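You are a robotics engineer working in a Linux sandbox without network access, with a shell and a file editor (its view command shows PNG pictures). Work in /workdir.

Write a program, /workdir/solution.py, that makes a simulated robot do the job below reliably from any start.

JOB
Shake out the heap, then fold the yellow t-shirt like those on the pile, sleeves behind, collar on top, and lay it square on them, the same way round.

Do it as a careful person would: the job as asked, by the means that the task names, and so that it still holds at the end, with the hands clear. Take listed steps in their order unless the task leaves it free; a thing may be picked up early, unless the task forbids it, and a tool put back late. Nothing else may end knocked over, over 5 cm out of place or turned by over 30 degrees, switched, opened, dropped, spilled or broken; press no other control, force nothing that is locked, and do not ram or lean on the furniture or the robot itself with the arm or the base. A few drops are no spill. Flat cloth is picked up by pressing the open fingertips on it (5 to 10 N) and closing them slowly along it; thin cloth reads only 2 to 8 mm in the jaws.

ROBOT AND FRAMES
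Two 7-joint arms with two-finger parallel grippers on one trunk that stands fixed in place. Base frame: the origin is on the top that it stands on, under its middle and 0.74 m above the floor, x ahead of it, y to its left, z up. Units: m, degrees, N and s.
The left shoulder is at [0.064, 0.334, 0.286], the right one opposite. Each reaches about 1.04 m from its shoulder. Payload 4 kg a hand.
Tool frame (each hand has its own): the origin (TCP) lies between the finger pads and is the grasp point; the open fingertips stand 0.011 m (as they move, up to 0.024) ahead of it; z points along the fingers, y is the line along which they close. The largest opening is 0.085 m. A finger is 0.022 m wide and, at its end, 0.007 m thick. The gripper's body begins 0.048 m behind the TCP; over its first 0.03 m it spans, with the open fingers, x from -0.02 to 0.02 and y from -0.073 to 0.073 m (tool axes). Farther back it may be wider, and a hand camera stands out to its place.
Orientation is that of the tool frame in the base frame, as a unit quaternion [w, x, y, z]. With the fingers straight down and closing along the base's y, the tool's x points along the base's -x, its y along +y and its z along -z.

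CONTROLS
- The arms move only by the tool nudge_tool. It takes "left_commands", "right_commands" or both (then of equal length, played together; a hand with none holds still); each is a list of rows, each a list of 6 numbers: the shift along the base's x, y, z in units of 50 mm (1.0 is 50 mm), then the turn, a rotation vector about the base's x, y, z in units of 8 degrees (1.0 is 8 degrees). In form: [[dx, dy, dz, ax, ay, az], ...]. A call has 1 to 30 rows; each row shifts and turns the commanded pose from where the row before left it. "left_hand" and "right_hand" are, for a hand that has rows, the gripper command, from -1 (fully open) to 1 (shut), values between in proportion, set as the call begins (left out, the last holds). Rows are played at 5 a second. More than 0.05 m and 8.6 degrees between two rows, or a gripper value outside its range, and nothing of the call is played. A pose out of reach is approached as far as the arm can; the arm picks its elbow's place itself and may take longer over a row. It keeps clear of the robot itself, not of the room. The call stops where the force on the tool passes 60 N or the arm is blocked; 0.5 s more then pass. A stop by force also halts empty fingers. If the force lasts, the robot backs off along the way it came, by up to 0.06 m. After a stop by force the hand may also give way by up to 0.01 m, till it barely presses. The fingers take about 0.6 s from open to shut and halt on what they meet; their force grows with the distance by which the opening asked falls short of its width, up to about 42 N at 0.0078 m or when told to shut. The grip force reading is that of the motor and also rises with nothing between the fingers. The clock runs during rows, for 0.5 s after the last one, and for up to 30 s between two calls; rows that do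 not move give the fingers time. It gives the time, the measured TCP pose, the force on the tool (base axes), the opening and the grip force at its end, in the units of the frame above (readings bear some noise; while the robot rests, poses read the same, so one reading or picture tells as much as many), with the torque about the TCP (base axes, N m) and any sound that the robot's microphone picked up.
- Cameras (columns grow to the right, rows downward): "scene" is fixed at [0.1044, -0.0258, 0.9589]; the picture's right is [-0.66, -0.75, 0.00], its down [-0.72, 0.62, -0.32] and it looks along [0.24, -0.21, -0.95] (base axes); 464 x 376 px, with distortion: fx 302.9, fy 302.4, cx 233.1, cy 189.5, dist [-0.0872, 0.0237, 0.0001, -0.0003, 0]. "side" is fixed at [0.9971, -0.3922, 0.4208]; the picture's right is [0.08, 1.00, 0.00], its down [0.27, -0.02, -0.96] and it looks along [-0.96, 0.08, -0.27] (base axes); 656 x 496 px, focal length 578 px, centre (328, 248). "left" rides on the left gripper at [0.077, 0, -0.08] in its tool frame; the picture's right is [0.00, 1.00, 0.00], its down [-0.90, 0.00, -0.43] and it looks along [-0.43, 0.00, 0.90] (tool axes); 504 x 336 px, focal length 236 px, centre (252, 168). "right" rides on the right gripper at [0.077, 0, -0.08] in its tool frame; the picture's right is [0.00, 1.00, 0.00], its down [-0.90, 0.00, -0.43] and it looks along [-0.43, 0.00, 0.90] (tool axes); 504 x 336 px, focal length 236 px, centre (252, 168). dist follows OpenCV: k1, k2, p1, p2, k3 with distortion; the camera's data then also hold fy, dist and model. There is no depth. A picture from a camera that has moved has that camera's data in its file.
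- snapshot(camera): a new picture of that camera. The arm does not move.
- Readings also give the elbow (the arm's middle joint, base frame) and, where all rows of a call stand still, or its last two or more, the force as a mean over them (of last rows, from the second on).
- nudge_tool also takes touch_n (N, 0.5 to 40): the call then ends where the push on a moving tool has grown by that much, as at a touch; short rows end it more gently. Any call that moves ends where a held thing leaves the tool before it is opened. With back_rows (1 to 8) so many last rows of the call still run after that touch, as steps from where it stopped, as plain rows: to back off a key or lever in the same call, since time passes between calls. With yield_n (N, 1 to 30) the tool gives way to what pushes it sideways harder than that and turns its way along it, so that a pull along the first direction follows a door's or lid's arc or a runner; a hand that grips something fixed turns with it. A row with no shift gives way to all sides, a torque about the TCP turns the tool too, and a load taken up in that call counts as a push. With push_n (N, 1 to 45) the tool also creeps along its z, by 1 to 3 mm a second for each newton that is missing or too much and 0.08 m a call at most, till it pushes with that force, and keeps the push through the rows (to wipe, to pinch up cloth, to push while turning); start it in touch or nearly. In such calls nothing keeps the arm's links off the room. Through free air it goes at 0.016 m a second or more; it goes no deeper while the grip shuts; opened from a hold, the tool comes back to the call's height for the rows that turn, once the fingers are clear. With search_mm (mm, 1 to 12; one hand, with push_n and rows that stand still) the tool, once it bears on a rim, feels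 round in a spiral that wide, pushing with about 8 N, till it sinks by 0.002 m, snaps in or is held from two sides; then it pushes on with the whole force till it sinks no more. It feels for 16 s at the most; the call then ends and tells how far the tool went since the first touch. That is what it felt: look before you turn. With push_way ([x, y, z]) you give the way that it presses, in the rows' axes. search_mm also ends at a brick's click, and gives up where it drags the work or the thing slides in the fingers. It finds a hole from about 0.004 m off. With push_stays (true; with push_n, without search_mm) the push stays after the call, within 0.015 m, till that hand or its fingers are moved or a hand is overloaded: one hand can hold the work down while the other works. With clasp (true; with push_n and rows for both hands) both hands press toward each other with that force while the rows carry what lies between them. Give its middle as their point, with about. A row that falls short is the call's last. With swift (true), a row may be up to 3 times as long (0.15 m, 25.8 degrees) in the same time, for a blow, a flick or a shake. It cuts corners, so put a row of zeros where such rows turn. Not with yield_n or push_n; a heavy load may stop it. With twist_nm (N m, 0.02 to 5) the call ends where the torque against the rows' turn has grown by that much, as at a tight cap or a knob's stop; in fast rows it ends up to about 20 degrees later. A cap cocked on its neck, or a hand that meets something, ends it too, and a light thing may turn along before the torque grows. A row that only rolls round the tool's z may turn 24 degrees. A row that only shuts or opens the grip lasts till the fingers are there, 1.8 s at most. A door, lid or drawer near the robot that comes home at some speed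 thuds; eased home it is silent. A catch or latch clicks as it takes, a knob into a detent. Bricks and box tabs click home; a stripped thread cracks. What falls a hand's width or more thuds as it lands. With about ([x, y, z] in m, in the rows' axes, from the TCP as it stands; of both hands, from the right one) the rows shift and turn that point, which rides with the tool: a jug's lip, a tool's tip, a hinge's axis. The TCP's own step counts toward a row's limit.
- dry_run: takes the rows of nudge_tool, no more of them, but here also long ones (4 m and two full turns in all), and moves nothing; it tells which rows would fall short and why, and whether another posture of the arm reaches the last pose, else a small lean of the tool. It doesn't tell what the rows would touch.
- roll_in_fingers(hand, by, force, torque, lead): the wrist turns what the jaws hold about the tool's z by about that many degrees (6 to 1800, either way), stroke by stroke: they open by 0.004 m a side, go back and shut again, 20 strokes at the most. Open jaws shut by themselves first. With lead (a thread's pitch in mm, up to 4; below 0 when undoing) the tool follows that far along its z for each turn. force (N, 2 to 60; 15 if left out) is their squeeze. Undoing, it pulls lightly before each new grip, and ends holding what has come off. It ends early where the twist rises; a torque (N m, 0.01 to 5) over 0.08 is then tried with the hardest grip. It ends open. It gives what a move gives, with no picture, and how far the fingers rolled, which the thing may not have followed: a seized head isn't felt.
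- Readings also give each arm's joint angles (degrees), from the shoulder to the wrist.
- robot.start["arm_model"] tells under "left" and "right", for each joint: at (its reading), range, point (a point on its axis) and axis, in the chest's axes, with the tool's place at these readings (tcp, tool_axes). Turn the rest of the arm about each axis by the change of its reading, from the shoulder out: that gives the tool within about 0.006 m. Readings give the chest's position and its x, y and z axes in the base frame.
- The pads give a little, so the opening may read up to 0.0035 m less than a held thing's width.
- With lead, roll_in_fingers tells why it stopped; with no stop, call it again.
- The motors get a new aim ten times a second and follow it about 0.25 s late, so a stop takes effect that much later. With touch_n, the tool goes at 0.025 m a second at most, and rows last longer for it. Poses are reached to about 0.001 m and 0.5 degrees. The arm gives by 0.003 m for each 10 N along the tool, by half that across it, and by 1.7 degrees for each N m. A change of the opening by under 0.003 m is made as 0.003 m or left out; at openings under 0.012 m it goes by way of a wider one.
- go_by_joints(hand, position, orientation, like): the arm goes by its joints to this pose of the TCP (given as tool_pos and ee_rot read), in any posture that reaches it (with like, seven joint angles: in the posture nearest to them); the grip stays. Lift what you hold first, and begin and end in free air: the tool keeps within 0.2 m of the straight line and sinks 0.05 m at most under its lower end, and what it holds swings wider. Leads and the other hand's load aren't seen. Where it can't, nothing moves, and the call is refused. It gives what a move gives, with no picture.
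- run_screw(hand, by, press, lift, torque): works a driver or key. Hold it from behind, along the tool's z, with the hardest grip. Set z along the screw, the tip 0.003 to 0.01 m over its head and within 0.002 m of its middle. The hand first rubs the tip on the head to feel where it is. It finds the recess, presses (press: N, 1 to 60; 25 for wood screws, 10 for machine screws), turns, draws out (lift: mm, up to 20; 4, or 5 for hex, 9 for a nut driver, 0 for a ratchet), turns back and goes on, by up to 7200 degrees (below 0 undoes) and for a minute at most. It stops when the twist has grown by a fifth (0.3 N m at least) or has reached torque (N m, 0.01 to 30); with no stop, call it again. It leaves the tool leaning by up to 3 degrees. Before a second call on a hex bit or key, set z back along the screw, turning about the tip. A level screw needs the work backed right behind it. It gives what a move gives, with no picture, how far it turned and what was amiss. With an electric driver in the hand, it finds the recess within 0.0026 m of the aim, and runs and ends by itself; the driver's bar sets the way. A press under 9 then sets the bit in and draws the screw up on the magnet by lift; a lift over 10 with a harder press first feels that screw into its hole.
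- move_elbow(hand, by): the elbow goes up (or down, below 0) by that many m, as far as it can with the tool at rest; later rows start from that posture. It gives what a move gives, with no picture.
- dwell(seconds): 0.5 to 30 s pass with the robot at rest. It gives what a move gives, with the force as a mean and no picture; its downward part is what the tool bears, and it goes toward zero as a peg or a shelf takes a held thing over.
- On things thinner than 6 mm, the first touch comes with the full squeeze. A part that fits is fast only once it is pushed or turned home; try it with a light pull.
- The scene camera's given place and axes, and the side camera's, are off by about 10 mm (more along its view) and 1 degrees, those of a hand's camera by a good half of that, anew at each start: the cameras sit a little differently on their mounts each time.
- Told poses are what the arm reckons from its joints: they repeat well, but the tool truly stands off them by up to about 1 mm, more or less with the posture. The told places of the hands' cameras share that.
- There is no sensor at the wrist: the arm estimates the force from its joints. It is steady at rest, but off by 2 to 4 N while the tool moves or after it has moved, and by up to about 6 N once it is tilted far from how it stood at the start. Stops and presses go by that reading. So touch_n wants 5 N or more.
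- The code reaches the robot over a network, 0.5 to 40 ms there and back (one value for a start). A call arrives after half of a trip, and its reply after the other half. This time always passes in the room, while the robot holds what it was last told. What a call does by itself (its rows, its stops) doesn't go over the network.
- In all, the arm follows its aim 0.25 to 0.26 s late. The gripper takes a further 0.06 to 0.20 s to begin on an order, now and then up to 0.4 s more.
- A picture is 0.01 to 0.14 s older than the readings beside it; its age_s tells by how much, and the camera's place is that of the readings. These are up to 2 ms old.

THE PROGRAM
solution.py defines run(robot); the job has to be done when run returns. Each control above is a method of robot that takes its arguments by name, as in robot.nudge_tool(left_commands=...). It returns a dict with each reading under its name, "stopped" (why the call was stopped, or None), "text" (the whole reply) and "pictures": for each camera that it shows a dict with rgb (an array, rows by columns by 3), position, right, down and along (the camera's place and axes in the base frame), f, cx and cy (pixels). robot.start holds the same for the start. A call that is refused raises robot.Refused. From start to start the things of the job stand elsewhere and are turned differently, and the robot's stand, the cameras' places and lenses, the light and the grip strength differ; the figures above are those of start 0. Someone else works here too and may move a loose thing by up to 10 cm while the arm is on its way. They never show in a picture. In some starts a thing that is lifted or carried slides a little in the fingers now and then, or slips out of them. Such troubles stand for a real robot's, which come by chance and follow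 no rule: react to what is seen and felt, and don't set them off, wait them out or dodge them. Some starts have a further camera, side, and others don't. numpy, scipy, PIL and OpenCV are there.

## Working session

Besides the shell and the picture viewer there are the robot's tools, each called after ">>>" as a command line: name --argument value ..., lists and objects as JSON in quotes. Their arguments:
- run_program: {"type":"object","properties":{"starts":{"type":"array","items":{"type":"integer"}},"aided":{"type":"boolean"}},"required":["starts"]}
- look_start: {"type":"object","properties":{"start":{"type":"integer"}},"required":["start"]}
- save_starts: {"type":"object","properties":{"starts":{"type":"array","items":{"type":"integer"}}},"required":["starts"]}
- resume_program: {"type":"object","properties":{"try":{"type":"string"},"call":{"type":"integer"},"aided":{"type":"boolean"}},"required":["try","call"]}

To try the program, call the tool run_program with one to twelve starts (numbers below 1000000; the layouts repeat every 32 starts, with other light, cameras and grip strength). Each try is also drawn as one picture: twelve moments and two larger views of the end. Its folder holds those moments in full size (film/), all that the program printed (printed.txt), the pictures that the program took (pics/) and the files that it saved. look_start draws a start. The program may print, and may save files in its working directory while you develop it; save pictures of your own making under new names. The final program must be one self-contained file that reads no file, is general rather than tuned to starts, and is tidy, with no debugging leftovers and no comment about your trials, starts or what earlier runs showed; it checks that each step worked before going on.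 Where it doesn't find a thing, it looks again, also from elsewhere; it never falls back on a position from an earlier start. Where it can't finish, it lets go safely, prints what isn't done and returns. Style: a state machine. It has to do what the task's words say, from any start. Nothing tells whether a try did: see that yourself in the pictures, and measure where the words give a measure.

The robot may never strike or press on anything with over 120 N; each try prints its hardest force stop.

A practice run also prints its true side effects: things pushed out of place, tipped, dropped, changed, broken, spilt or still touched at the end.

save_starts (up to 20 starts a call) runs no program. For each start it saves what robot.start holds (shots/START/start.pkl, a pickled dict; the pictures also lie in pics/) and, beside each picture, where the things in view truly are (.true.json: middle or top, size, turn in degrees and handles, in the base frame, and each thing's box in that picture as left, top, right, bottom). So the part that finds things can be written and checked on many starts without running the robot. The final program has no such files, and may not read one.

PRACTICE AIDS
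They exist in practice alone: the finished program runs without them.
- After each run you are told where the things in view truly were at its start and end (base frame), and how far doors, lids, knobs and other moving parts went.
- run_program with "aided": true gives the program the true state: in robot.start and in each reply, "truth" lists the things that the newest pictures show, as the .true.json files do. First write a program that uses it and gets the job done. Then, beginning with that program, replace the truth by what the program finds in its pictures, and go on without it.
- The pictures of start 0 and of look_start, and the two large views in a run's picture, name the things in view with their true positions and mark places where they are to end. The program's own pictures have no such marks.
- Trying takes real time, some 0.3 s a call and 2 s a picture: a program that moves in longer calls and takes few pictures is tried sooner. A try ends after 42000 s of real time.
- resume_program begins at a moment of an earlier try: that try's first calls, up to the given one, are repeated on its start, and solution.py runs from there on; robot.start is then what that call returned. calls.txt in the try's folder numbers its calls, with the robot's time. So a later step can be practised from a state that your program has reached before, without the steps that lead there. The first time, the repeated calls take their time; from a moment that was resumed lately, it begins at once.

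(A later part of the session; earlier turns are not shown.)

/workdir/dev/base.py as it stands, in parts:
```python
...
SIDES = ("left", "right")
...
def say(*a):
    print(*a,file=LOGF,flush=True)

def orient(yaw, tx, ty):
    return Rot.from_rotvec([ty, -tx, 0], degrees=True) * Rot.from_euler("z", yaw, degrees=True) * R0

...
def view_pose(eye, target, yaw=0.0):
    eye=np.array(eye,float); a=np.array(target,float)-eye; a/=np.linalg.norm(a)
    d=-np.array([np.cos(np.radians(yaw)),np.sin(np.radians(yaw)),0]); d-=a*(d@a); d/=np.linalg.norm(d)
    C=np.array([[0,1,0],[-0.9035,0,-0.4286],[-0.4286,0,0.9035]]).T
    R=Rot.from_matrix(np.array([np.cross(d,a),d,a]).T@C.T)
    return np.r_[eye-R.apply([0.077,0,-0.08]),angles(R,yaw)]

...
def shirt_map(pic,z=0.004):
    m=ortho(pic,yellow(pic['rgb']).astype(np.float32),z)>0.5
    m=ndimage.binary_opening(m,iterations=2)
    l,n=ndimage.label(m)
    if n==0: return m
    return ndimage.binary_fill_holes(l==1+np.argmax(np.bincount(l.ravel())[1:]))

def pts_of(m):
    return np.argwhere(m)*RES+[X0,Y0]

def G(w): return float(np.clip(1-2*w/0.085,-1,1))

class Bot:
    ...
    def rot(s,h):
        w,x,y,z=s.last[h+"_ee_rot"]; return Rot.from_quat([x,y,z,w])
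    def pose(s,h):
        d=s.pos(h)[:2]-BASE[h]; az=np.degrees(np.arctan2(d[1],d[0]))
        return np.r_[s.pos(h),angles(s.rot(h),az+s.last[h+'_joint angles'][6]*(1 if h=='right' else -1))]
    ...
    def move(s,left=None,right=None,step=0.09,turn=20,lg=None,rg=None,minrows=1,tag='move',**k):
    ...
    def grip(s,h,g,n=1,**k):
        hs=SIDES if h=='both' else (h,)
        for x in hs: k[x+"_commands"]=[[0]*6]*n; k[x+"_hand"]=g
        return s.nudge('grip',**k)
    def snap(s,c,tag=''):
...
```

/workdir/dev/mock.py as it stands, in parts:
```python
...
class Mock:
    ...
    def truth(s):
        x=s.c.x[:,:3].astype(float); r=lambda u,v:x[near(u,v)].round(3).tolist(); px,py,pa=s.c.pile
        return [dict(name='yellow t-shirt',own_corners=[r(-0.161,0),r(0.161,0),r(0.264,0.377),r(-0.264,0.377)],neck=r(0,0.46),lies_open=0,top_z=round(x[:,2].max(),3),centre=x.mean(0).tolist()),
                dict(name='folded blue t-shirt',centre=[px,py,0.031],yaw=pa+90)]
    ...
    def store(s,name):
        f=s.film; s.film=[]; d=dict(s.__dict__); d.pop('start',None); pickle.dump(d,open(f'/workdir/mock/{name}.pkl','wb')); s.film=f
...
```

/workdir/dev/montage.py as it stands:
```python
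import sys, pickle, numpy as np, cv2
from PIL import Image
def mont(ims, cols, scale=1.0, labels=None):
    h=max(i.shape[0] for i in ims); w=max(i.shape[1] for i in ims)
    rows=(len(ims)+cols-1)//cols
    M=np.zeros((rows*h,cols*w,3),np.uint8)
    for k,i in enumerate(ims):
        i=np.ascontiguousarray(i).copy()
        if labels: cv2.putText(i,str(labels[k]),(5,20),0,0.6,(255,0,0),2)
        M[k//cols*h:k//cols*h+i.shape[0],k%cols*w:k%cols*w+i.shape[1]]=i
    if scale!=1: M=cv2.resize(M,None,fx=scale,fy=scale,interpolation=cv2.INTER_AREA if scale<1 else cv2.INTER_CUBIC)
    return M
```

View /workdir/view/a.png

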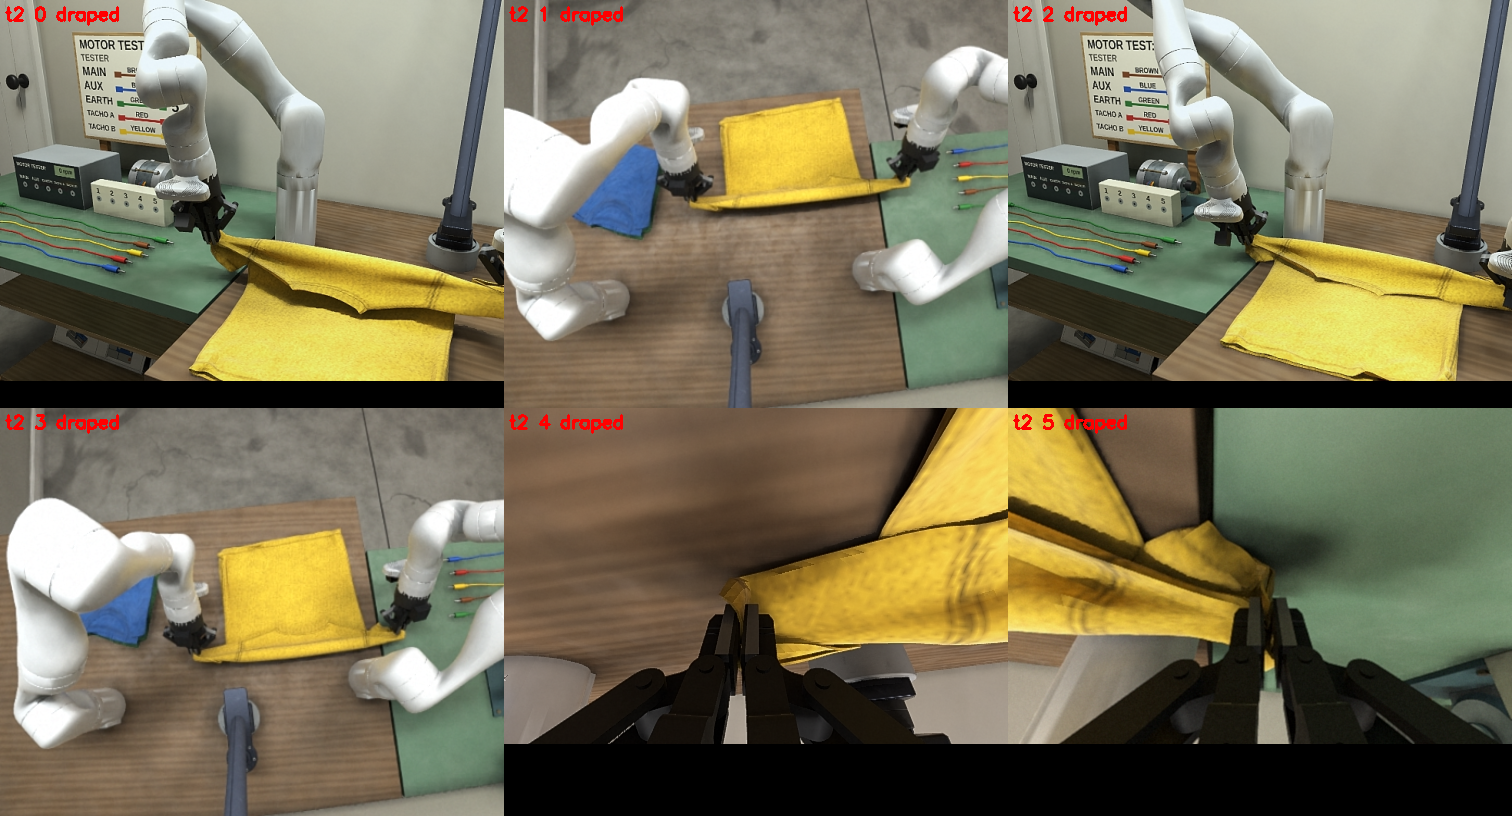

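```bash
cd /workdir; cat dev/mock.py; cat dev/clear.py; cat dev/kin.py
```

```text
"""python3 dev/mock.py PROG SEED INIT [NAME]; INIT: heap | tips | side | file.pkl"""
import sys,pickle,os,time,copy; sys.path.insert(0,'/workdir/dev')
from kin import *
from render import *
from clear import chain,clearance,samp
from montage import mont,Image
class Refused(Exception): pass
HS=('left','right')
CAMR=np.array([[0,1,0],[-0.9035,0,-0.4286],[-0.4286,0,0.9035]])
def tipz(w): return 0.024-0.013*(w/0.085)**2.4
def obox(p,R,c,h):
    V=np.array([[a,b,d] for a in(-1,1) for b in(-1,1) for d in(-1,1)])*h+c
    return V@R.T+p,np.array([[1,5,7],[1,7,3],[0,1,3],[0,3,2],[4,6,7],[4,7,5],[0,4,5],[0,5,1],[2,3,7],[2,7,6],[0,2,6],[0,6,4]])
class Mock:
    Refused=Refused
    def __init__(s,seed):
        st=pickle.load(open(f'/workdir/shots/{seed%32}/start.pkl','rb')); s.rs=rs=np.random.RandomState(seed)
        s.q={h:np.radians(st[h+'_joint angles']) for h in HS}; s.t=0; s.w={h:0.085 for h in HS}; s.wc=dict(s.w)
        s.c=Cloth((rs.uniform(0.29,0.39),rs.uniform(0.205,0.33),rs.uniform(-15,25)),lgb=float(os.environ.get('LGB',0.015)))
        s.hold={h:None for h in HS}; s.film=[]; s.F=np.zeros((2,3)); s.warn=[]; s.am=st['arm_model']
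        e=float(os.environ.get('CAMERR',1)); s.cerr={h:(rs.randn(3)*0.003*e,Rot.from_rotvec(rs.randn(3)*0.33*e,degrees=True).as_matrix()) for h in HS}
        s.view=lookat([1.05,-0.2,0.85],[0.36,-0.07,0.1],f=400); s.sleep=0
    def fk(s,h): return ARMS[h].fk(s.q[h])[:2]
    def bodies(s,skip=None):
        out=[]
        for h in HS:
            pts,p,R=chain(h,s.q[h]); w=max(s.w[h],0.003); z=tipz(w)
            for sg in(-1,1):
                out.append((obox(p,R,[0,sg*(w/2+0.0035),z-0.019],[0.011,0.0035,0.019]),(50,50,52)))
                for k in range(3): out.append((obox(p,R,[0,sg*(w/2+0.012+0.006*k),z-0.04-0.012*k],[0.014,0.007,0.007]),(40,40,42)))
            if h!=skip:
                out.append((tube(p-0.05*R[:,2],p-0.15*R[:,2],0.04),(40,40,42))); out.append((obox(p,R,[0.077,0,-0.1],[0.012,0.02,0.02]),(40,40,42)))
            for k,(a,b) in enumerate(zip(pts[:4],pts[1:5])):
                if h!=skip or k<3: out.append((tube(a,b,0.044),(215,215,215)))
        return out
    def truth(s):
        x=s.c.x[:,:3].astype(float); r=lambda u,v:x[near(u,v)].round(3).tolist(); px,py,pa=s.c.pile
        return [dict(name='yellow t-shirt',own_corners=[r(-0.161,0),r(0.161,0),r(0.264,0.377),r(-0.264,0.377)],neck=r(0,0.46),lies_open=0,top_z=round(x[:,2].max(),3),centre=x.mean(0).tolist()),
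                dict(name='folded blue t-shirt',centre=[px,py,0.031],yaw=pa+90)]
    def read(s,text='',stop=None):
        r={'time':round(s.t,1),'stopped':stop,'text':text,'pictures':{},'truth':s.truth(),'arm_model':s.am}
        for k,h in enumerate(HS):
            p,R,P,_=ARMS[h].fk(s.q[h]); x,y,z,w=Rot.from_matrix(R).as_quat(); f=s.F[k]*np.array([3,3,1])+s.rs.randn(3)*0.3
            r.update({h+'_tool_pos':list(p),h+'_ee_rot':[w,x,y,z],h+'_joint angles':list(np.degrees(s.q[h])),h+'_opening':round(s.w[h],4),h+'_ft_force':f.round(1).tolist(),h+'_elbow':list(P[3]),h+'_grip_force':0})
        return r
    def capture(s,h):
        p,R=s.fk(h); L=(s.c.x[:,:3]-p)@R; w=s.w[h]; z=tipz(w)
        low=s.c.x[:,2]<0.06; pressed=s.pressed.get(h)
        m=(np.abs(L[:,0])<0.013)&(np.abs(L[:,1])<w/2+0.005)&(L[:,2]>-0.03)&(L[:,2]<z+(0.02 if pressed else 0.002))&(s.c.att<0)
        if not m.any(): return
        L0=L[m]; L1=L0.copy(); y=L0[:,1]; mid=(y.max()+y.min())/2; half=(y.max()-y.min())/2
        L1[:,1]=np.sign(y-mid)*0.001
        if pressed: L1[:,2]=0.022-(half-np.abs(y-mid))+np.minimum(L0[:,2]-L0[:,2].max(),0)
        s.hold[h]=[np.where(m)[0],L0,L1,w,min(0.01,0.0015+0.0003*m.sum())]; s.c.att[m]=HS.index(h); s.c.ap[m]=s.c.x[m]
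    def run(s,goal,T,speed=0.14):
        n=int(round(T*100)); a={h:s.fk(h) for h in HS}
        for h,(p,R) in goal.items(): s.q[h]=ARMS[h].step(s.q[h],p,R,iters=6)
        b={h:s.fk(h) for h in HS}; rv={h:Rot.from_matrix(b[h][1]@a[h][1].T).as_rotvec() for h in HS}; F=0
        for i in range(n):
            for h in HS:
                H=s.hold[h]; lo=H[4] if H else 0; to=max(s.wc[h],lo); s.w[h]+=np.clip(to-s.w[h],-speed*0.01,0.0014)
                if H and s.wc[h]>0.012 and s.w[h]>lo+0.006: s.c.att[H[0]]=-1; s.hold[h]=H=None
                if H:
                    t=(i+1)/n; ang=np.linalg.norm(rv[h]); R=rodr(rv[h]/max(ang,1e-9),ang*t)@a[h][1]; p=a[h][0]+(b[h][0]-a[h][0])*t
                    s.sm[h]=(p,R) if h not in s.sm else (s.sm[h][0]*0.88+0.12*p,s.sm[h][1]*0.88+0.12*R); p,R=s.sm[h]
                    f=np.clip((H[3]-s.w[h])/max(H[3]-lo,1e-6),0,1) if s.wc[h]<=0.012 else 1
                    X=(H[1]+(H[2]-H[1])*f)@R.T+p; X[:,2]=np.maximum(X[:,2],0.001); s.c.av[H[0],:3]=(X-s.c.ap[H[0],:3])/20; s.sleep=0
                else: s.sm.pop(h,None)
            if s.sleep<60: F=s.c.tick(); s.sleep=s.sleep+1 if np.abs(s.c.v).mean()<0.004 else 0; s.F=s.F*0.8+0.2*F
        s.t+=T
        d=clearance(s.q['left'],s.q['right'])
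        if d[0]<0.11: s.txt.add('ARMS %.2f %s %s'%d)
        for h in HS:
            pts,p,R=chain(h,s.q[h]); S=np.r_[samp(pts[2:]),[p+R@[0.085,0,-0.09]]]
            if np.hypot(S[:,0],S[:,1]).min()<0.09: s.txt.add('POLE '+h)
            lo=S[S[:,2]<0.35]
            if len(lo) and np.linalg.norm(lo[:,:2]-pts[0][:2],axis=1).min()<0.11: s.txt.add('OWNBASE '+h)
            if p[2]+R[2,2]*tipz(s.w[h])<s.ground(p)-0.004: s.txt.add('GROUND '+h)
    sm={}
    def ground(s,p):
        px,py,pa=s.c.pile; d=Rot.from_euler('z',-pa,degrees=True).apply([p[0]-px,p[1]-py,0])
        return 0.041 if abs(d[0])<0.125 and abs(d[1])<0.11 else 0 if p[0]<0.56 else -1
    def nudge_tool(s,**k):
        s.txt=set(); s.pressed={}; s.sm=dict(s.sm); rows={h:np.array(k[h+'_commands'],float) for h in HS if k.get(h+'_commands') is not None}
        n={len(v) for v in rows.values()}; assert len(n)==1; n=n.pop(); assert 1<=n<=30
        m=3 if k.get('swift') else 1; goal={h:s.fk(h) for h in rows}; closing=False
        assert not(k.get('swift') and 'push_n' in k)
        for h,v in rows.items():
            if np.linalg.norm(v[:,:3],axis=1).max()>m or np.linalg.norm(v[:,3:],axis=1).max()*8>8.6*m: raise Refused('row too long')
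            if 'push_n' in k:
                p,R=goal[h]; d=(p[2]-max(s.ground(p),0)-0.003)/-R[2,2]-tipz(s.w[h])
                if d<0.02 and s.ground(p)>=0: goal[h]=(p+R[:,2]*d,R); s.pressed[h]=True
        if 'push_n' in k: s.run(goal,0.1)
        for h in rows:
            if k.get(h+'_hand') is not None:
                g=k[h+'_hand']; assert -1<=g<=1; s.wc[h]=0.085*(1-g)/2
                if s.wc[h]<0.01 and not s.hold[h] and s.w[h]>0.012: s.capture(h); closing=True
        worst=0
        for i in range(n):
            for h,v in rows.items(): p,R=goal[h]; goal[h]=(p+v[i,:3]*0.05,Rot.from_rotvec(v[i,3:]*8,degrees=True).as_matrix()@R)
            s.run(goal,0.2,0.06)
            for h in rows:
                x,Q=s.fk(h); e=np.linalg.norm(x-goal[h][0])+0.3*Rot.from_matrix(goal[h][1]@Q.T).magnitude()
                if e>0.004: s.txt.add('SHORT %s %.2f'%(h,e))
            if os.environ.get('FILM') and i%int(os.environ['FILM'])==1: s.frame()
        if closing: s.run({},1.2,0.06)
        s.run({},0.5); s.frame(); w={t[:6]:t for t in sorted(s.txt,key=lambda t:(t[:4]!='ARMS')*t or str(1-float(t[5:9])))}; s.warn+=[(round(s.t,1),t) for t in w.values()]
        return s.read('\n'.join(w.values()))
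    def dwell(s,seconds):
        s.txt=set(); s.run({},seconds); return s.read()
    def go_by_joints(s,hand,position,orientation,like=None):
        s.txt=set(); w,x,y,z=orientation; R=Rot.from_quat([x,y,z,w]).as_matrix()
        s.q[hand]=ARMS[hand].step(np.radians(like) if like is not None else s.q[hand],np.array(position),R,iters=40); s.run({},2.0); return s.read()
    def frame(s): s.film.append((s.t,cv2.imencode('.jpg',render(s.c,s.view,s.bodies()))[1]))
    def snapshot(s,camera):
        r=s.read()
        if camera in HS:
            p,R=s.fk(camera); dp,dR=s.cerr[camera]
            mk=lambda o,Q:dict(position=p+R@o,right=R@Q[0],down=R@Q[1],along=R@Q[2],f=235.8,cx=252,cy=168)
            pic=mk(np.array([0.077,0,-0.08]),CAMR); pic['rgb']=render(s.c,mk(np.array([0.077,0,-0.08])+dp,CAMR@dR),s.bodies(camera))
        else:
            pic=lookat([0.1,-0.02,0.96],[0.33,-0.1,0],(1,0,0),300) if camera=='scene' else lookat([1,-0.39,0.42],[0,-0.31,0.14],f=440); pic['rgb']=render(s.c,pic,s.bodies())
        r['pictures']={camera:pic}; return r
    def place(s,h,pose,far=1):
        if not far: s.q[h]=ARMS[h].step(s.q[h],np.array(pose[:3]),orient(*pose[3:]).as_matrix(),iters=10); return
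        p0,R0_=s.fk(h); R=orient(*pose[3:]).as_matrix(); rv=Rot.from_matrix(R@R0_.T).as_rotvec()
        d=p0[:2]-[0.06,0.33 if h=='left' else -0.33]; yaw=np.degrees(np.arctan2(d[1],d[0])+s.q[h][6]*(1 if h=='right' else -1))
        for t in np.linspace(0,1,30): s.q[h]=ARMS[h].step(s.q[h],p0+(np.array(pose[:3])-p0)*t,orient(yaw+(pose[3]-yaw)*t,pose[4]*t,pose[5]*t).as_matrix())
    def init(s,kind):
        c=s.c; s.txt=set(); s.pressed={}; rs=s.rs; s.sm={}
        if kind=='heap':
            R=Rot.random(random_state=rs); c.x[:,:3]=R.apply(np.c_[UV-[0,0.24],SIDE*TH/2])*0.9+[0.31,-0.15,0.36]
            k=rs.randint(c.N); c.att[k]=0; c.ap[k]=c.x[k]; c.av[k,:3]=([0.31,-0.15,0.62]-c.x[k,:3])/1000
            for i in range(150):
                if i==50: c.av[:]=0
                c.tick()
            c.av[k,:3]=np.array([0,0,-0.5])/3000
            for i in range(150): c.tick()
            c.att[:]=-1
            for i in range(60): c.tick()
            return
        if kind=='tips': pl,pr=[0.55,0.147,0.45,-21,30,-1],[0.55,-0.373,0.449,20,30,1]; ul,ur=np.array([0.25,0.372]),np.array([-0.25,0.372])
        sg=1
        s.place('left',pl); s.place('right',pr)
        s.q={'left':np.radians([52,9,30,79,6,65,-4]),'right':np.radians([-70,23,-91,83,32,68,1])}; s.place('left',pl,0); s.place('right',pr,0); c.set_pile((0.35,0.3,-10))
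        e=(ul-ur)/np.linalg.norm(ul-ur); n=np.array([e[1],-e[0]]); n*=np.sign((np.array([0,0.24])-ul)@n)
        a=(UV-(ul+ur)/2)@e; b=(UV-ul)@n
        c.x[:,:3]=np.c_[0.56+np.maximum(-b,0),(pl[1]+pr[1])/2+a,0.44-np.maximum(b,0)]
        for h,u in(('left',ul),('right',ur)):
            m=np.linalg.norm(UV-u,axis=1)<0.016; p,R=s.fk(h); L=(c.x[m,:3]-p)@R; L1=L-L.mean(0)+[0,0,0.015]
            s.hold[h]=[np.where(m)[0],L1,L1,0.05,0.003]; c.att[m]=HS.index(h); c.ap[m]=c.x[m]; s.w[h]=0.003; s.wc[h]=0
        s.run({},1.0); s.t=0
    def sheet(s,path,t0=0,cols=6,scale=0.62,mx=36):
        F=[f for f in s.film if f[0]>=t0]; F=[F[int(i)] for i in np.unique(np.linspace(0,len(F)-1,mx).round())]
        Image.fromarray(mont([cv2.imdecode(f[1],1) for f in F],cols,scale,['%.1f'%f[0] for f in F])).save(path)
    def store(s,name):
        f=s.film; s.film=[]; d=dict(s.__dict__); d.pop('start',None); pickle.dump(d,open(f'/workdir/mock/{name}.pkl','wb')); s.film=f
    def verdict(s):
        px,py,pa=s.c.pile; d=Rot.from_euler('z',-pa,degrees=True).apply(s.c.x[:,:3].astype(float)-[px,py,0]); lo,hi=d.min(0),d.max(0)
        return 'x %.3f %.3f (-.122 .122) y %.3f %.3f (.1075) z %.3f %.3f neck %s'%(lo[0],hi[0],lo[1],hi[1],lo[2],hi[2],d[near(0,0.46)].round(3))
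if __name__=='__main__':
    prog,seed,init=sys.argv[1],int(sys.argv[2]),sys.argv[3]; name=sys.argv[4] if len(sys.argv)>4 else 'm%d'%seed
    src=open(prog).read(); D=f'/workdir/runs/{name}'; os.makedirs(D,exist_ok=True); os.makedirs('/workdir/mock',exist_ok=True); os.chdir(D)
    m=Mock(seed)
    if init.endswith('.pkl'): m.__dict__.update(pickle.load(open('/workdir/mock/'+init,'rb'))); m.warn=[]
    else: m.init(init)
    m.start=m.read(); g={'__name__':'solution'}; exec(compile(src,prog,'exec'),g); t=time.time()
    try: g['run'](m)
    finally:
        m.frame(); m.sheet(D+'/film.png'); pickle.dump(m.film,open('film.pkl','wb')); m.store(name)
        print(name,'sim %.0f real %.0f'%(m.t,time.time()-t),m.verdict()); print(m.warn[:14])
import sys; sys.path.insert(0,'/workdir/dev')
from kin import *
def chain(h,q):
    x,R,P,A=ARMS[h].fk(q)
    z=R[:,2]
    b=np.r_[P[0][:2],0.0]; sh=np.r_[P[0][:2],0.286]
    pts=[b,sh,P[3],P[5],x-0.15*z,x]
    return pts,x,R
def samp(pts,n=12): return np.array([a+(b-a)*t for a,b in zip(pts,pts[1:]) for t in np.linspace(0,1,n)])
NM=['base','upper','fore','wrist','grip']
def clearance(ql,qr):
    a,_,_=chain('left',ql); b,_,_=chain('right',qr); A,B=samp(a),samp(b)
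    D=np.linalg.norm(A[:,None]-B[None],axis=2); i,j=np.unravel_index(D.argmin(),D.shape)
    return D.min(),NM[i//12],NM[j//12]
if __name__=='__main__':
    import re,glob
    for h in ARMS: print(h,np.round(ARMS[h].fk(ARMS[h].q0)[2],3).tolist(),np.round(ARMS[h].tcp,3),np.degrees(ARMS[h].lim).round().tolist())
    for f in sorted(glob.glob('/workdir/runs/006*/log.txt')):
        L=open(f).read().split('\n'); print(f)
        for i,l in enumerate(L):
            if l.startswith('      l ['):
                q=[np.radians(eval(x[x.rindex('['):])) for x in (l,L[i+1])]
                d=clearance(*q)
                if d[0]<0.25: print('  ',L[i-1][:30],np.round(d[0],3),d[1:],l[8:32],L[i+1][8:32],[x for x in L[i+2:i+4] if '#' in x])
import pickle, numpy as np
from scipy.spatial.transform import Rotation as Rot
AM=pickle.load(open('/workdir/shots/0/start.pkl','rb'))['arm_model']
CH=np.array([0,0,0.2859])
R0 = Rot.from_quat([1, 0, 0, 0])
def orient(yaw, tx, ty):
    return Rot.from_rotvec([ty, -tx, 0], degrees=True) * Rot.from_euler("z", yaw, degrees=True) * R0
def rodr(a,t):
    K=np.array([[0,-a[2],a[1]],[a[2],0,-a[0]],[-a[1],a[0],0]])
    return np.eye(3)+np.sin(t)*K+(1-np.cos(t))*K@K
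class Arm:
    def __init__(s,h):
        m=AM[h]; s.q0=np.radians(m['at']); s.lim=np.radians(m['range']); s.pt=np.array(m['point'])+CH
        s.ax=np.array(m['axis']); s.ax/=np.linalg.norm(s.ax,axis=1)[:,None]
        s.tcp=np.array(m['tcp'])+CH; s.R=Rot.from_matrix(np.array(m['tool_axes']).T).as_matrix()
    def fk(s,q):
        R=np.eye(3); t=np.zeros(3); P=[];A=[]
        for i in range(7):
            P.append(R@s.pt[i]+t); A.append(R@s.ax[i])
            r=rodr(s.ax[i],q[i]-s.q0[i]); t=t+R@(s.pt[i]-r@s.pt[i]); R=R@r
        return R@s.tcp+t,R@s.R,np.array(P),np.array(A)
    def step(s,q,p,R,ref=None,k=0.0,w=None,iters=4,damp=1e-4):
        for _ in range(iters):
            x,Q,P,A=s.fk(q)
            e=np.r_[p-x,0.3*Rot.from_matrix(R@Q.T).as_rotvec()]
            J=np.r_[np.cross(A,x-P).T,0.3*A.T]
            W=np.ones(7) if w is None else np.array(w,float)
            for _ in range(3):
                Jp=(W[:,None]*J.T)@np.linalg.inv((J*W)@J.T+damp*np.eye(6))
                dq=Jp@e
                if ref is not None: dq+=(np.eye(7)-Jp@J)@(k*(ref-q)*(W>0))
                bad=((q+dq<s.lim[:,0])|(q+dq>s.lim[:,1]))&(W>0)&((q<=s.lim[:,0]+1e-6)|(q>=s.lim[:,1]-1e-6))
                if not bad.any(): break
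                W=W*~bad
            dq*=min(1,0.3/max(1e-9,np.abs(dq).max()))
            q=np.clip(q+dq,s.lim[:,0],s.lim[:,1])
        return q
ARMS={h:Arm(h) for h in('left','right')}
```

```bash
cd /workdir; python3 - <<'E'
import pickle,numpy as np
p=pickle.load(open('dev/piles.pkl','rb'))
print(type(p))
it=p.items() if isinstance(p,dict) else enumerate(p)
for k,v in it: print(k,v)
E
wc -l dev/cloth.py dev/render.py dev/kmock.py; cat dev/mf.py
```

```text
<class 'dict'>
1 (0.373, 0.204, -6.0)
11 (0.296, 0.205, 7.0)
12 (0.391, 0.222, 7.0)
15 (0.302, 0.21, 3.0)
18 (0.378, 0.231, 9.0)
19 (0.307, 0.212, -10.0)
  265 dev/cloth.py
   39 dev/render.py
   35 dev/kmock.py
  339 total
import sys; sys.path.insert(0,'/workdir/dev')
from montage import *
# mf.py name t0 t1 n cols scale
F=[f for f in pickle.load(open(f'/workdir/runs/{sys.argv[1]}/film.pkl','rb')) if float(sys.argv[2])<=f[0]<=float(sys.argv[3])]
n,cols=int(sys.argv[4]),int(sys.argv[5]); F=[F[int(i)] for i in np.unique(np.linspace(0,len(F)-1,n).round())]
Image.fromarray(mont([cv2.imdecode(f[1],1)[:,70:434] for f in F],cols,float(sys.argv[6]),['%.1f'%f[0] for f in F])).save('/workdir/view/a.png')
```

```bash
cd /workdir; cat > /tmp/piles.py <<'E'
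import pickle,json,glob,numpy as np
out={}
for s in range(32):
    for f in glob.glob(f'shots/{s}/pics/*.true.json'):
        T=json.load(open(f)); T=T if isinstance(T,list) else T.get('things',T)
        for t in T:
            if 'blue t' in t['name']: out[s]=t
print(len(out)); print(next(iter(out.values())))
for s,t in sorted(out.items(),key=lambda kv:kv[1]['centre'][1]):
    a=np.radians(t['yaw']-90); c=np.array(t['centre'][:2]); R=np.array([[np.cos(a),-np.sin(a)],[np.sin(a),np.cos(a)]])
    print(s,c,t['yaw'],np.round(c+R@[-0.122,-0.1075],3),np.round(c+R@[0.122,-0.1075],3))
E
python3 /tmp/piles.py
```

```text
6
{'name': 'folded blue t-shirt', 'centre': [0.373, 0.204, 0.031], 'size': [0.215, 0.244, 0.021], 'yaw': 84.0, 'tilt': 0, 'foot_top_z': [0.021, 0.041], 'box': [343, 0, 504, 124]}
1 [0.373 0.204] 84.0 [0.24 0.11] [0.483 0.084]
11 [0.296 0.205] 97.0 [0.188 0.083] [0.43  0.113]
15 [0.302 0.21 ] 93.0 [0.186 0.096] [0.429 0.109]
19 [0.307 0.212] 80.0 [0.168 0.127] [0.408 0.085]
12 [0.391 0.222] 97.0 [0.283 0.1  ] [0.525 0.13 ]
18 [0.378 0.231] 99.0 [0.274 0.106] [0.515 0.144]
```

```bash
cd /workdir; cat > dev/exp6.py <<'E'
import os
def unit(deg): return np.array([np.cos(np.radians(deg)),np.sin(np.radians(deg))])
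def head(v): return np.degrees(np.arctan2(v[1],v[0]))
class Frame:
    def __init__(s,o,phi): s.o=np.array(o,float); s.phi=phi; s.ev=unit(phi); s.eu=unit(phi+90)
    def xy(s,u,v): return s.o+u*s.eu+v*s.ev
    def uv(s,p): d=np.array(p)[...,:2]-s.o; return np.stack([d@s.eu,d@s.ev],-1)
    def P(s,u,v,z,yaw,tu=0,tv=0): return P(*s.xy(u,v),z,s.phi+yaw,*(tu*s.eu+tv*s.ev))
UP=lambda z:P(0,0,z)
class Stop(Exception): pass
def pinch(b,poses,w=0.035,via={},lift=0.05,z0=0.0):
    k={h[0]+'g':G(w) for h in poses}
    def back(p,d):
        z=orient(*p[3:]).apply([0,0,1]); return p+P(*(z*(d/z[2])))
    b.move(**{h:via.get(h,[])+[back(p,0.036+z0)+UP(lift),back(p,0.034+z0)] for h,p in poses.items()},**k,tag='approach')
    hs='both' if len(poses)==2 else list(poses)[0]
    b.grip(hs,G(w),3,push_n=7)
    b.grip(hs,1,2,push_n=7)
    if min(b.last[h+'_opening'] for h in poses)<0.0008:
        for c in ('left','right','side','scene'): b.snap(c,'empty')
        raise Stop()
def corners(b,tag):
    b.snap('side',tag); return np.array(b.truth['own_corners'])
def release(b,d=(0,0),w=0.03,up=0.1,hs=SIDES,back=0.035):
    b.grip('both' if len(hs)==2 else hs[0],G(w),2)
    e={h:b.pose(h)+P(*(-back*b.rot(h).apply([0,0,1])))+P(*d,0) for h in hs}
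    b.move(**{h:[e[h],e[h]+UP(up)] for h in hs},tag='clear',step=0.06)
def look(b,tag,eye=(0.33,0.0,0.46),at=(0.33,-0.1,0),yaw=90,right=P(0.4,-0.5,0.25,-45)):
    b.move(left=view_pose(eye,at,yaw),right=right)
    pic=b.snap('left',tag); b.snap('scene',tag)
    return pic,corners(b,tag)

def s_tips(b):
    YC=-0.16; half=0.245
    W=[(0.63,0.43,25),(0.62,0.3,15),(0.5,0.2,5),(0.36,0.13,-5),(0.24,0.08,-20)]
    go=lambda V:b.move(left=[P(x,YC+half,z,-10,t) for x,z,t in V],right=[P(x,YC-half,z,10,t) for x,z,t in V],step=0.07)
    go(W); c=corners(b,'tips'); e=c[:2,0].max()-0.53
    if e>0: go([(max(0.24-e*1.2,0.18),0.08,-30)])
    release(b,(0,0),up=0.12)
def s_hem(b):
    c=corners(b,'tips'); l,r=sorted(c[:2,:2],key=lambda p:-p[1]); F=Frame((l+r)/2,head(l-r)-90); d=np.linalg.norm(l-r)/2-0.022
    v=min(-0.012,0.525-max(l[0],r[0]))
    pinch(b,{'left':F.P(d,v,0,90),'right':F.P(-d,v,0,-90)})
    T=Frame((0.135,-0.115),-8); d+=0.002
    def go(W,**k): b.move(left=[T.P(d,v,z,90,0,t) for v,z,t in W],right=[T.P(-d,v,z,-90,0,t) for v,z,t in W],**k)
    go([(0.36,0.2,10),(0.37,0.52,35)],step=0.08)
    b.snap('side','hemhold'); b.snap('scene','hemhold')
    go([(0.5,0.5,35),(0.5,0.3,15),(0.38,0.18,0),(0.2,0.1,-15),(0.08,0.075,-30),(0.0,0.045,-40)],step=0.07)
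    b.snap('side','draped')
    release(b,(0,0),back=0.03)
def frame(b,c):
    l,r=sorted(c[:2,:2],key=lambda p:-p[1]); o=(l+r)/2; n=np.array(b.truth['neck'][:2])
    F=Frame(o,head(n-o)); say('frame',o,F.phi,F.uv(c).round(3).tolist(),F.uv(n).round(3)); return F
def side(b,F,sg,tip,drag):
    near,far=('left','right') if sg>0 else ('right','left')
    t=F.uv(tip); s=t+(np.array([sg*0.16,0.33])-t)*0.36; uh,vh=0.147,0.04; us,vs=abs(s[0]),s[1]
    tv=-12 if sg>0 else -30
    ph=lambda u,z,tu=0:F.P(sg*u,vh,z,0,sg*tu,tv)
    ps=lambda u,z,tu=20:F.P(sg*u,vs,z,sg*90,sg*tu,0)
    pinch(b,{near:ph(uh,0),far:ps(us,0)},w=0.03,via={near:[ph(uh,0.25)],far:[ps(0,0.25)]})
    uf=0.1; A=np.radians([30,60,90,120,150,180]); rh=uh-uf+0.004; rs=0.22-uf
    H=[ph(uh+drag,0.04)]+[ph(uf+drag+rh*np.cos(a),0.03+rh*0.8*np.sin(a)+0.002*a,35*a/np.pi) for a in A]
    S=[ps(us+drag,0.07)]+[ps(uf+drag+rs*np.cos(a),0.035+rs*0.8*np.sin(a)+0.002*a,20+15*a/np.pi) for a in A]
    b.move(**{near:H,far:S},step=0.048,turn=8)
    b.snap('side','fold'); b.snap(near,'fold')
    release(b,up=0.12)
    return Frame(F.xy(sg*drag,0),F.phi)
def s_left(b):
    pic,c=look(b,'flat'); F=frame(b,c); tip=max(c[2:],key=lambda p:p[1])
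    if F.uv(b.truth['neck'])[1]<0.42 or F.uv(tip)[0]<0.21: raise Stop()
    b.F=side(b,F,1,tip,0.05); b.F0=F.uv(min(c[:2],key=lambda p:p[1]))
def s_right(b):
    pic,c=look(b,'left'); r=min(c[:2,:2],key=lambda p:p[1]); n=np.array(b.truth['neck'][:2]); tip=min(c[2:],key=lambda p:p[1])
    F=Frame(r,head(n-r)-np.degrees(np.arctan2(0.161,0.46))); F=Frame(F.xy(0.161,0),F.phi); say('frame',F.o,F.phi,F.uv(c).round(3).tolist())
    side(b,F,-1,tip,0.0)
def strip(b,pic,z=0.008):
    p=pts_of(shirt_map(pic,z)); (cx,cy),_,a=cv2.minAreaRect((p*1000).astype(np.float32)); F=Frame((cx/1000,cy/1000),(a+45)%90-45); q=F.uv(p)
    lo,hi=np.percentile(q,0.2,axis=0),np.percentile(q,99.8,axis=0); say('rect',F.o,F.phi,lo,hi)
    return Frame(F.xy((lo[0]+hi[0])/2,lo[1]),F.phi),hi-lo
def s_half(b):
    pic,c=look(b,'strip'); F,size=strip(b,pic)
    if size[0]>0.27: raise Stop()
    d=0.086
    def both(W): return dict(left=[F.P(d,v,z,-90,tu,tv) for v,z,tu,tv in W],right=[F.P(-d,v,z,-90,tu,tv) for v,z,tu,tv in W])
    q=both([(0.1,0.25,-18,0),(0.012,0,-18,0)])
    pinch(b,{h:v[1] for h,v in q.items()},via={h:v[:1] for h,v in q.items()})
    b.move(**both([(0.03,0.09,-18,0),(0.1,0.17,-12,0),(0.23,0.21,0,0)]),step=0.048,turn=8)
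    b.snap('left','mid'); b.snap('right','mid'); b.snap('side','mid')
    b.move(**both([(0.33,0.17,0,0),(0.41,0.1,0,-5),(0.435,0.045,0,-10)]),step=0.048,turn=8)
    b.snap('side','half')
    release(b,(0.01,0))
def s_carry(b):
    pic,c=look(b,'packet',(0.42,0.05,0.42),(0.42,-0.05,0)); F,size=strip(b,pic,0.015); d=0.078
    def both(W): return dict(left=[f.P(d,v,z,90,-8,tv) for f,v,z,tv in W],right=[f.P(-d,v,z,-90,8,tv) for f,v,z,tv in W])
    q=both([(F,0,0.2,0),(F,0.01,0,0)])
    pinch(b,{h:v[1] for h,v in q.items()},via={h:v[:1] for h,v in q.items()},w=0.055,z0=0.012)
    pile=[t for l in b.log for t in l[3] if 'blue t' in t['name']]
    pc,pa=(pile[-1]['centre'][:2],pile[-1]['yaw']-90) if pile else ((0.344,0.289),-18)
    T=Frame(pc,pa)
    b.move(**both([(F,0.03,0.1,0),(F,0.09,0.22,0),(F,0.1,0.34,0)]),step=0.048,turn=8)
    b.snap('side','lifted')
    b.move(**both([(T,0.0,0.34,-15),(T,-0.14,0.33,-25)]),step=0.048,turn=8)
    b.snap('side','over'); b.snap('scene','over')
    b.move(**both([(T,-0.14,0.29,-25),(T,-0.08,0.24,-20),(T,0.01,0.17,-10),(T,0.08,0.11,0),(T,0.115,0.08,0)]),step=0.035,turn=8)
    b.snap('scene','placed'); b.snap('side','placed')
    release(b,T.ev*0.01,0.045)
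    b.move(left=view_pose([pc[0]+0.06,pc[1],0.42],[pc[0]-0.02,pc[1],0],0),right=P(0.5,-0.2,0.25,-30))
    b.snap('left','end'); b.snap('scene','end'); b.snap('side','end')
STAGES=[s_tips,s_hem,s_left,s_right,s_half,s_carry]
def run(robot):
    b=Bot(robot); a,z=map(int,os.environ.get('ST','0,6').split(','))
    try:
        for k in range(a,z):
            say('STAGE',k); STAGES[k](b)
            if 'ST' in os.environ: robot.store('st%d'%(k+1))
    except Stop: print('stopped in stage',k)
E
cat dev/base.py dev/exp6.py > /tmp/p6.py; time ST=0,6 FILM=6 python3 dev/mock.py /tmp/p6.py 2 tips m; grep -E "frame|rect|STAGE|#" runs/m/log.txt
```

```text
stopped in stage 2
m sim 20 real 12 x -0.174 0.269 (-.122 .122) y -0.645 -0.223 (.1075) z -0.001 0.015 neck [ 0.252 -0.433  0.001]
[(16.5, 'OWNBASE right'), (17.4, 'OWNBASE right'), (18.5, 'OWNBASE right')]
STAGE 0
      # 
      # 
      # 
      # 
STAGE 1
      # 
      # 
      # 
      # 
      # OWNBASE right
      # OWNBASE right
      # OWNBASE right
STAGE 2
      # 
frame [ 0.1405 -0.116 ] -8.035710710534792 [[-0.161, -0.0], [0.161, 0.0], [0.172, 0.355], [-0.172, 0.355]] [0.    0.386]
real	0m14.725s
user	0m14.358s
sys	0m0.412s
```

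View /workdir/runs/m/film.png

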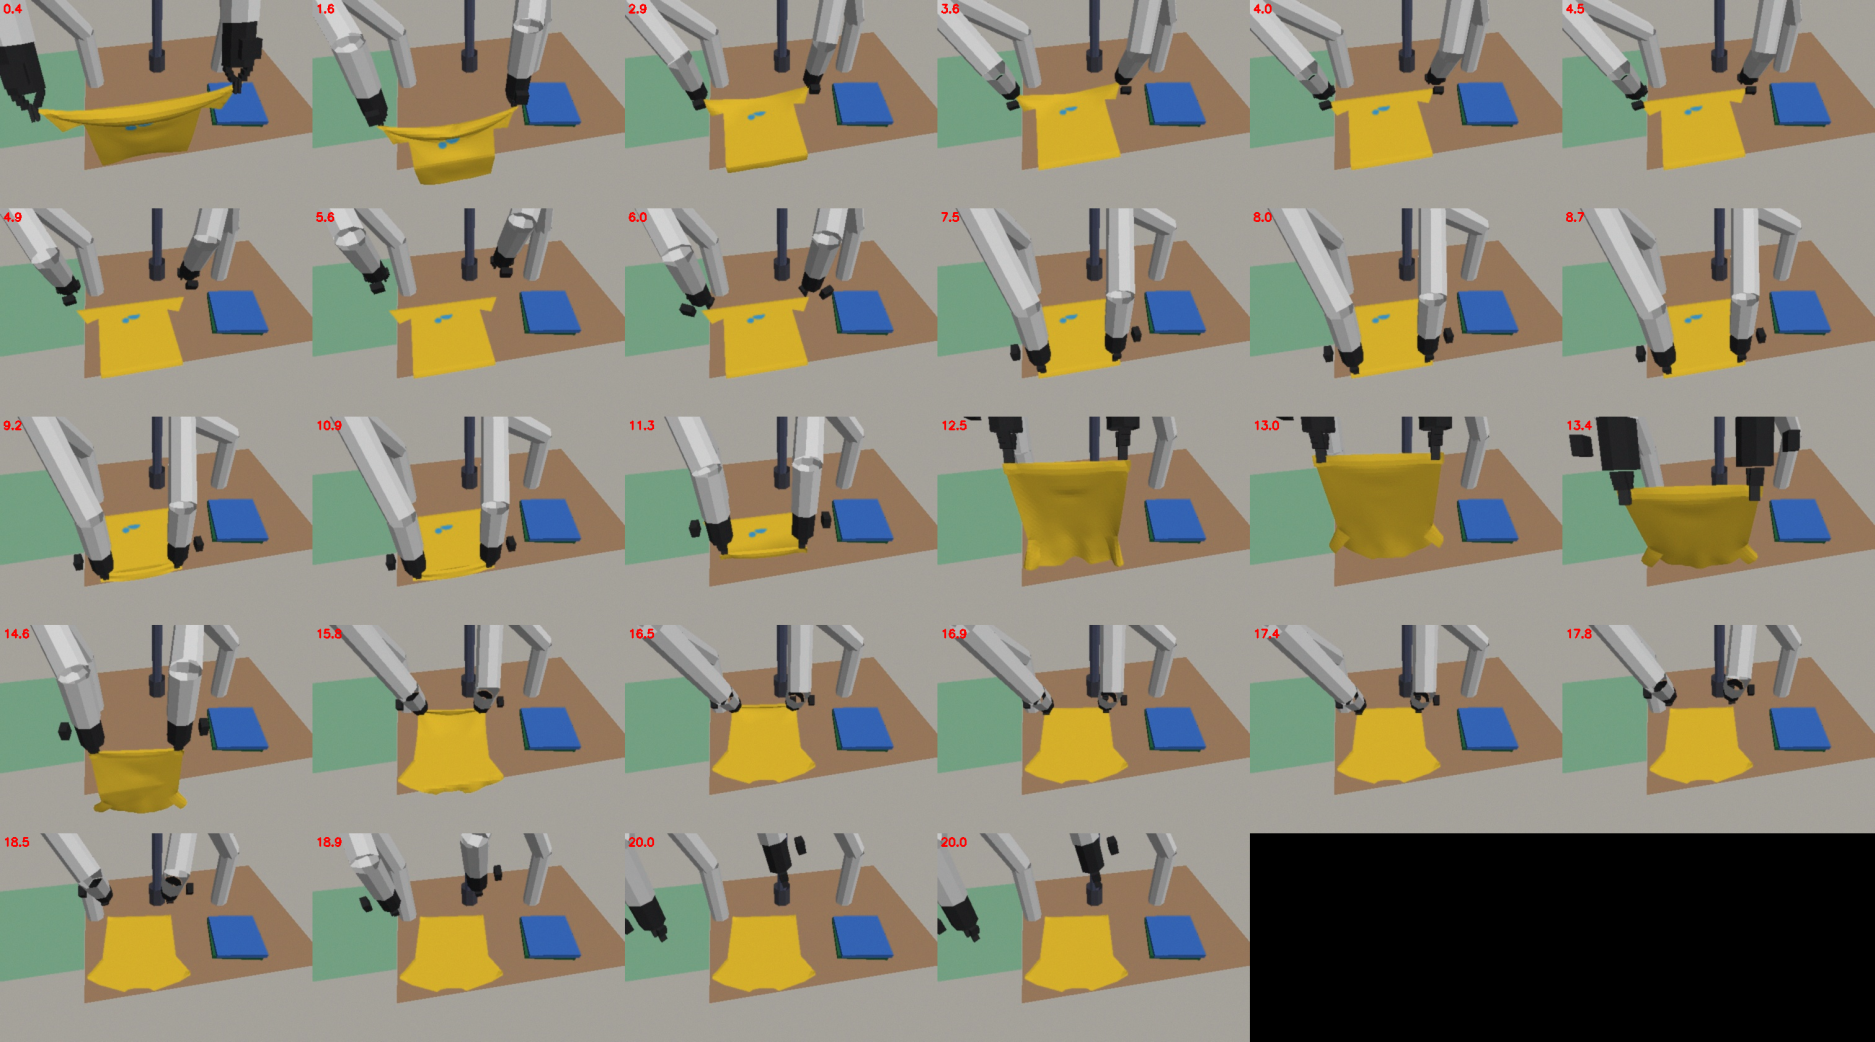

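```bash
cd /workdir; time LGB=0.024 ST=0,6 FILM=6 python3 dev/mock.py /tmp/p6.py 2 tips m; grep -E "frame|rect|STAGE|# ." runs/m/log.txt; sed -n 1,265p dev/cloth.py | grep -n -i -E "lgb|mu|fric|def " | head -40
```

```text
stopped in stage 5
m sim 68 real 54 x 0.031 0.306 (-.122 .122) y -0.651 -0.320 (.1075) z -0.029 0.035 neck [ 0.239 -0.39   0.001]
[(16.5, 'OWNBASE right'), (17.4, 'OWNBASE right'), (18.5, 'OWNBASE right'), (29.2, 'POLE left'), (30.1, 'POLE left'), (31.4, 'POLE left'), (33.3, 'POLE left'), (36.6, 'ARMS 0.10 fore fore'), (37.8, 'ARMS 0.09 fore fore'), (40.0, 'ARMS 0.09 fore fore'), (42.9, 'ARMS 0.10 fore fore'), (42.9, 'POLE right'), (43.8, 'POLE right'), (45.1, 'POLE right')]
STAGE 0
STAGE 1
      # OWNBASE right
      # OWNBASE right
      # OWNBASE right
STAGE 2
frame [ 0.0895 -0.109 ] -8.121297101495454 [[-0.161, 0.0], [0.161, -0.0], [0.263, 0.378], [-0.256, 0.375]] [0.   0.46]
      # POLE left
      # POLE left
      # POLE left
STAGE 3
      # POLE left
frame [ 0.09273814 -0.04061375] -8.119068475599938 [[-0.161, 0.0], [-0.0, -0.007], [-0.131, 0.361], [-0.264, 0.376]]
      # ARMS 0.10 fore fore
      # ARMS 0.09 fore fore
      # ARMS 0.09 fore fore
      # ARMS 0.10 fore fore
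      # POLE right
      # POLE right
      # POLE right
STAGE 4
      # POLE right
rect [ 0.31517804 -0.10729069] -11.659294128417969 [-0.07445887 -0.23794672] [0.0735261  0.23527714]
      # POLE right
      # SHORT left 0.02
      # POLE right
      # POLE right
      # POLE right
      # GROUND left
      # SHORT left 0.28
      # GROUND left
      # SHORT left 0.01
STAGE 5
rect [ 0.39369403 -0.16111673] -38.157230377197266 [-0.15004212 -0.12089221] [0.14790783 0.12210398]
      # SHORT right 0.01
8:def broad(x:'v',T:'i',E:'i',n:'i',mid:'v',key:'i',start:'i',order:'i',srt:'v',VT:'i',EE:'i',uv:'v'):
68:def crossing(x:'v',T:'i',E:'i',n:'i',start:'i',order:'i',srt:'v',bad:'i'):
89:def narrow(x:'v',T:'i',E:'i',n:'i',VT:'i',EE:'i',ci:'i',cw:'f',cn:'v',th:'f',bad:'i'):
117:def step(x:'v',xp:'v',v:'v',nrm:'v',n:'i',E:'i',rest:'f',B:'i',bw:'f',ci:'i',cw:'f',cn:'v',att:'i',ap:'v',av:'v',frc:'v',box:'v',par:'f',T:'i'):
168:def raster(p:'v',T:'i',n:'i',zb:'f',ib:'i',bb:'v'):
186:def mesh(h=0.0145):
188:    def seg(a,b): n=max(1,round(np.linalg.norm(b-a)/h)); return [a+(b-a)*i/n for i in range(n)]
228:    return uv,side,T,front,E[np.random.RandomState(0).permutation(len(E))],np.array(B),np.array(W),area
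231:def v4(a): a=np.atleast_2d(a); return f32(np.c_[a,np.zeros(len(a))])
235:    def __init__(s,pile=(0.35,0.28,0.0),lgb=0.016,mu=0.45,muc=0.5):
241:        s.par=f32([s.RHO*9.81*lgb**3/s.m*1.2,0.5,mu,muc,1.0,2.5,1.0,0.0015,2e-4,0.05]); s.set_pile(pile); s.alloc(); s.bad=np.zeros(N,np.int32); s.k=0
242:    def alloc(s):
245:    def __getstate__(s): return {k:v for k,v in s.__dict__.items() if k!='w'}
246:    def __setstate__(s,d): s.__dict__.update(d); s.alloc()
247:    def set_pile(s,p):
251:    def tick(s):
258:                if s.k%2: crossing(s.x,s.T,s.E,s.n,w['start'],w['order'],w['srt'],s.bad); m=s.bad[s.E].max(1)==6; s.bad[s.E[m]]=np.maximum(s.bad[s.E[m]],5)
262:def near(u,v,side=None):
real	0m56.255s
user	0m55.778s
sys	0m0.620s
```

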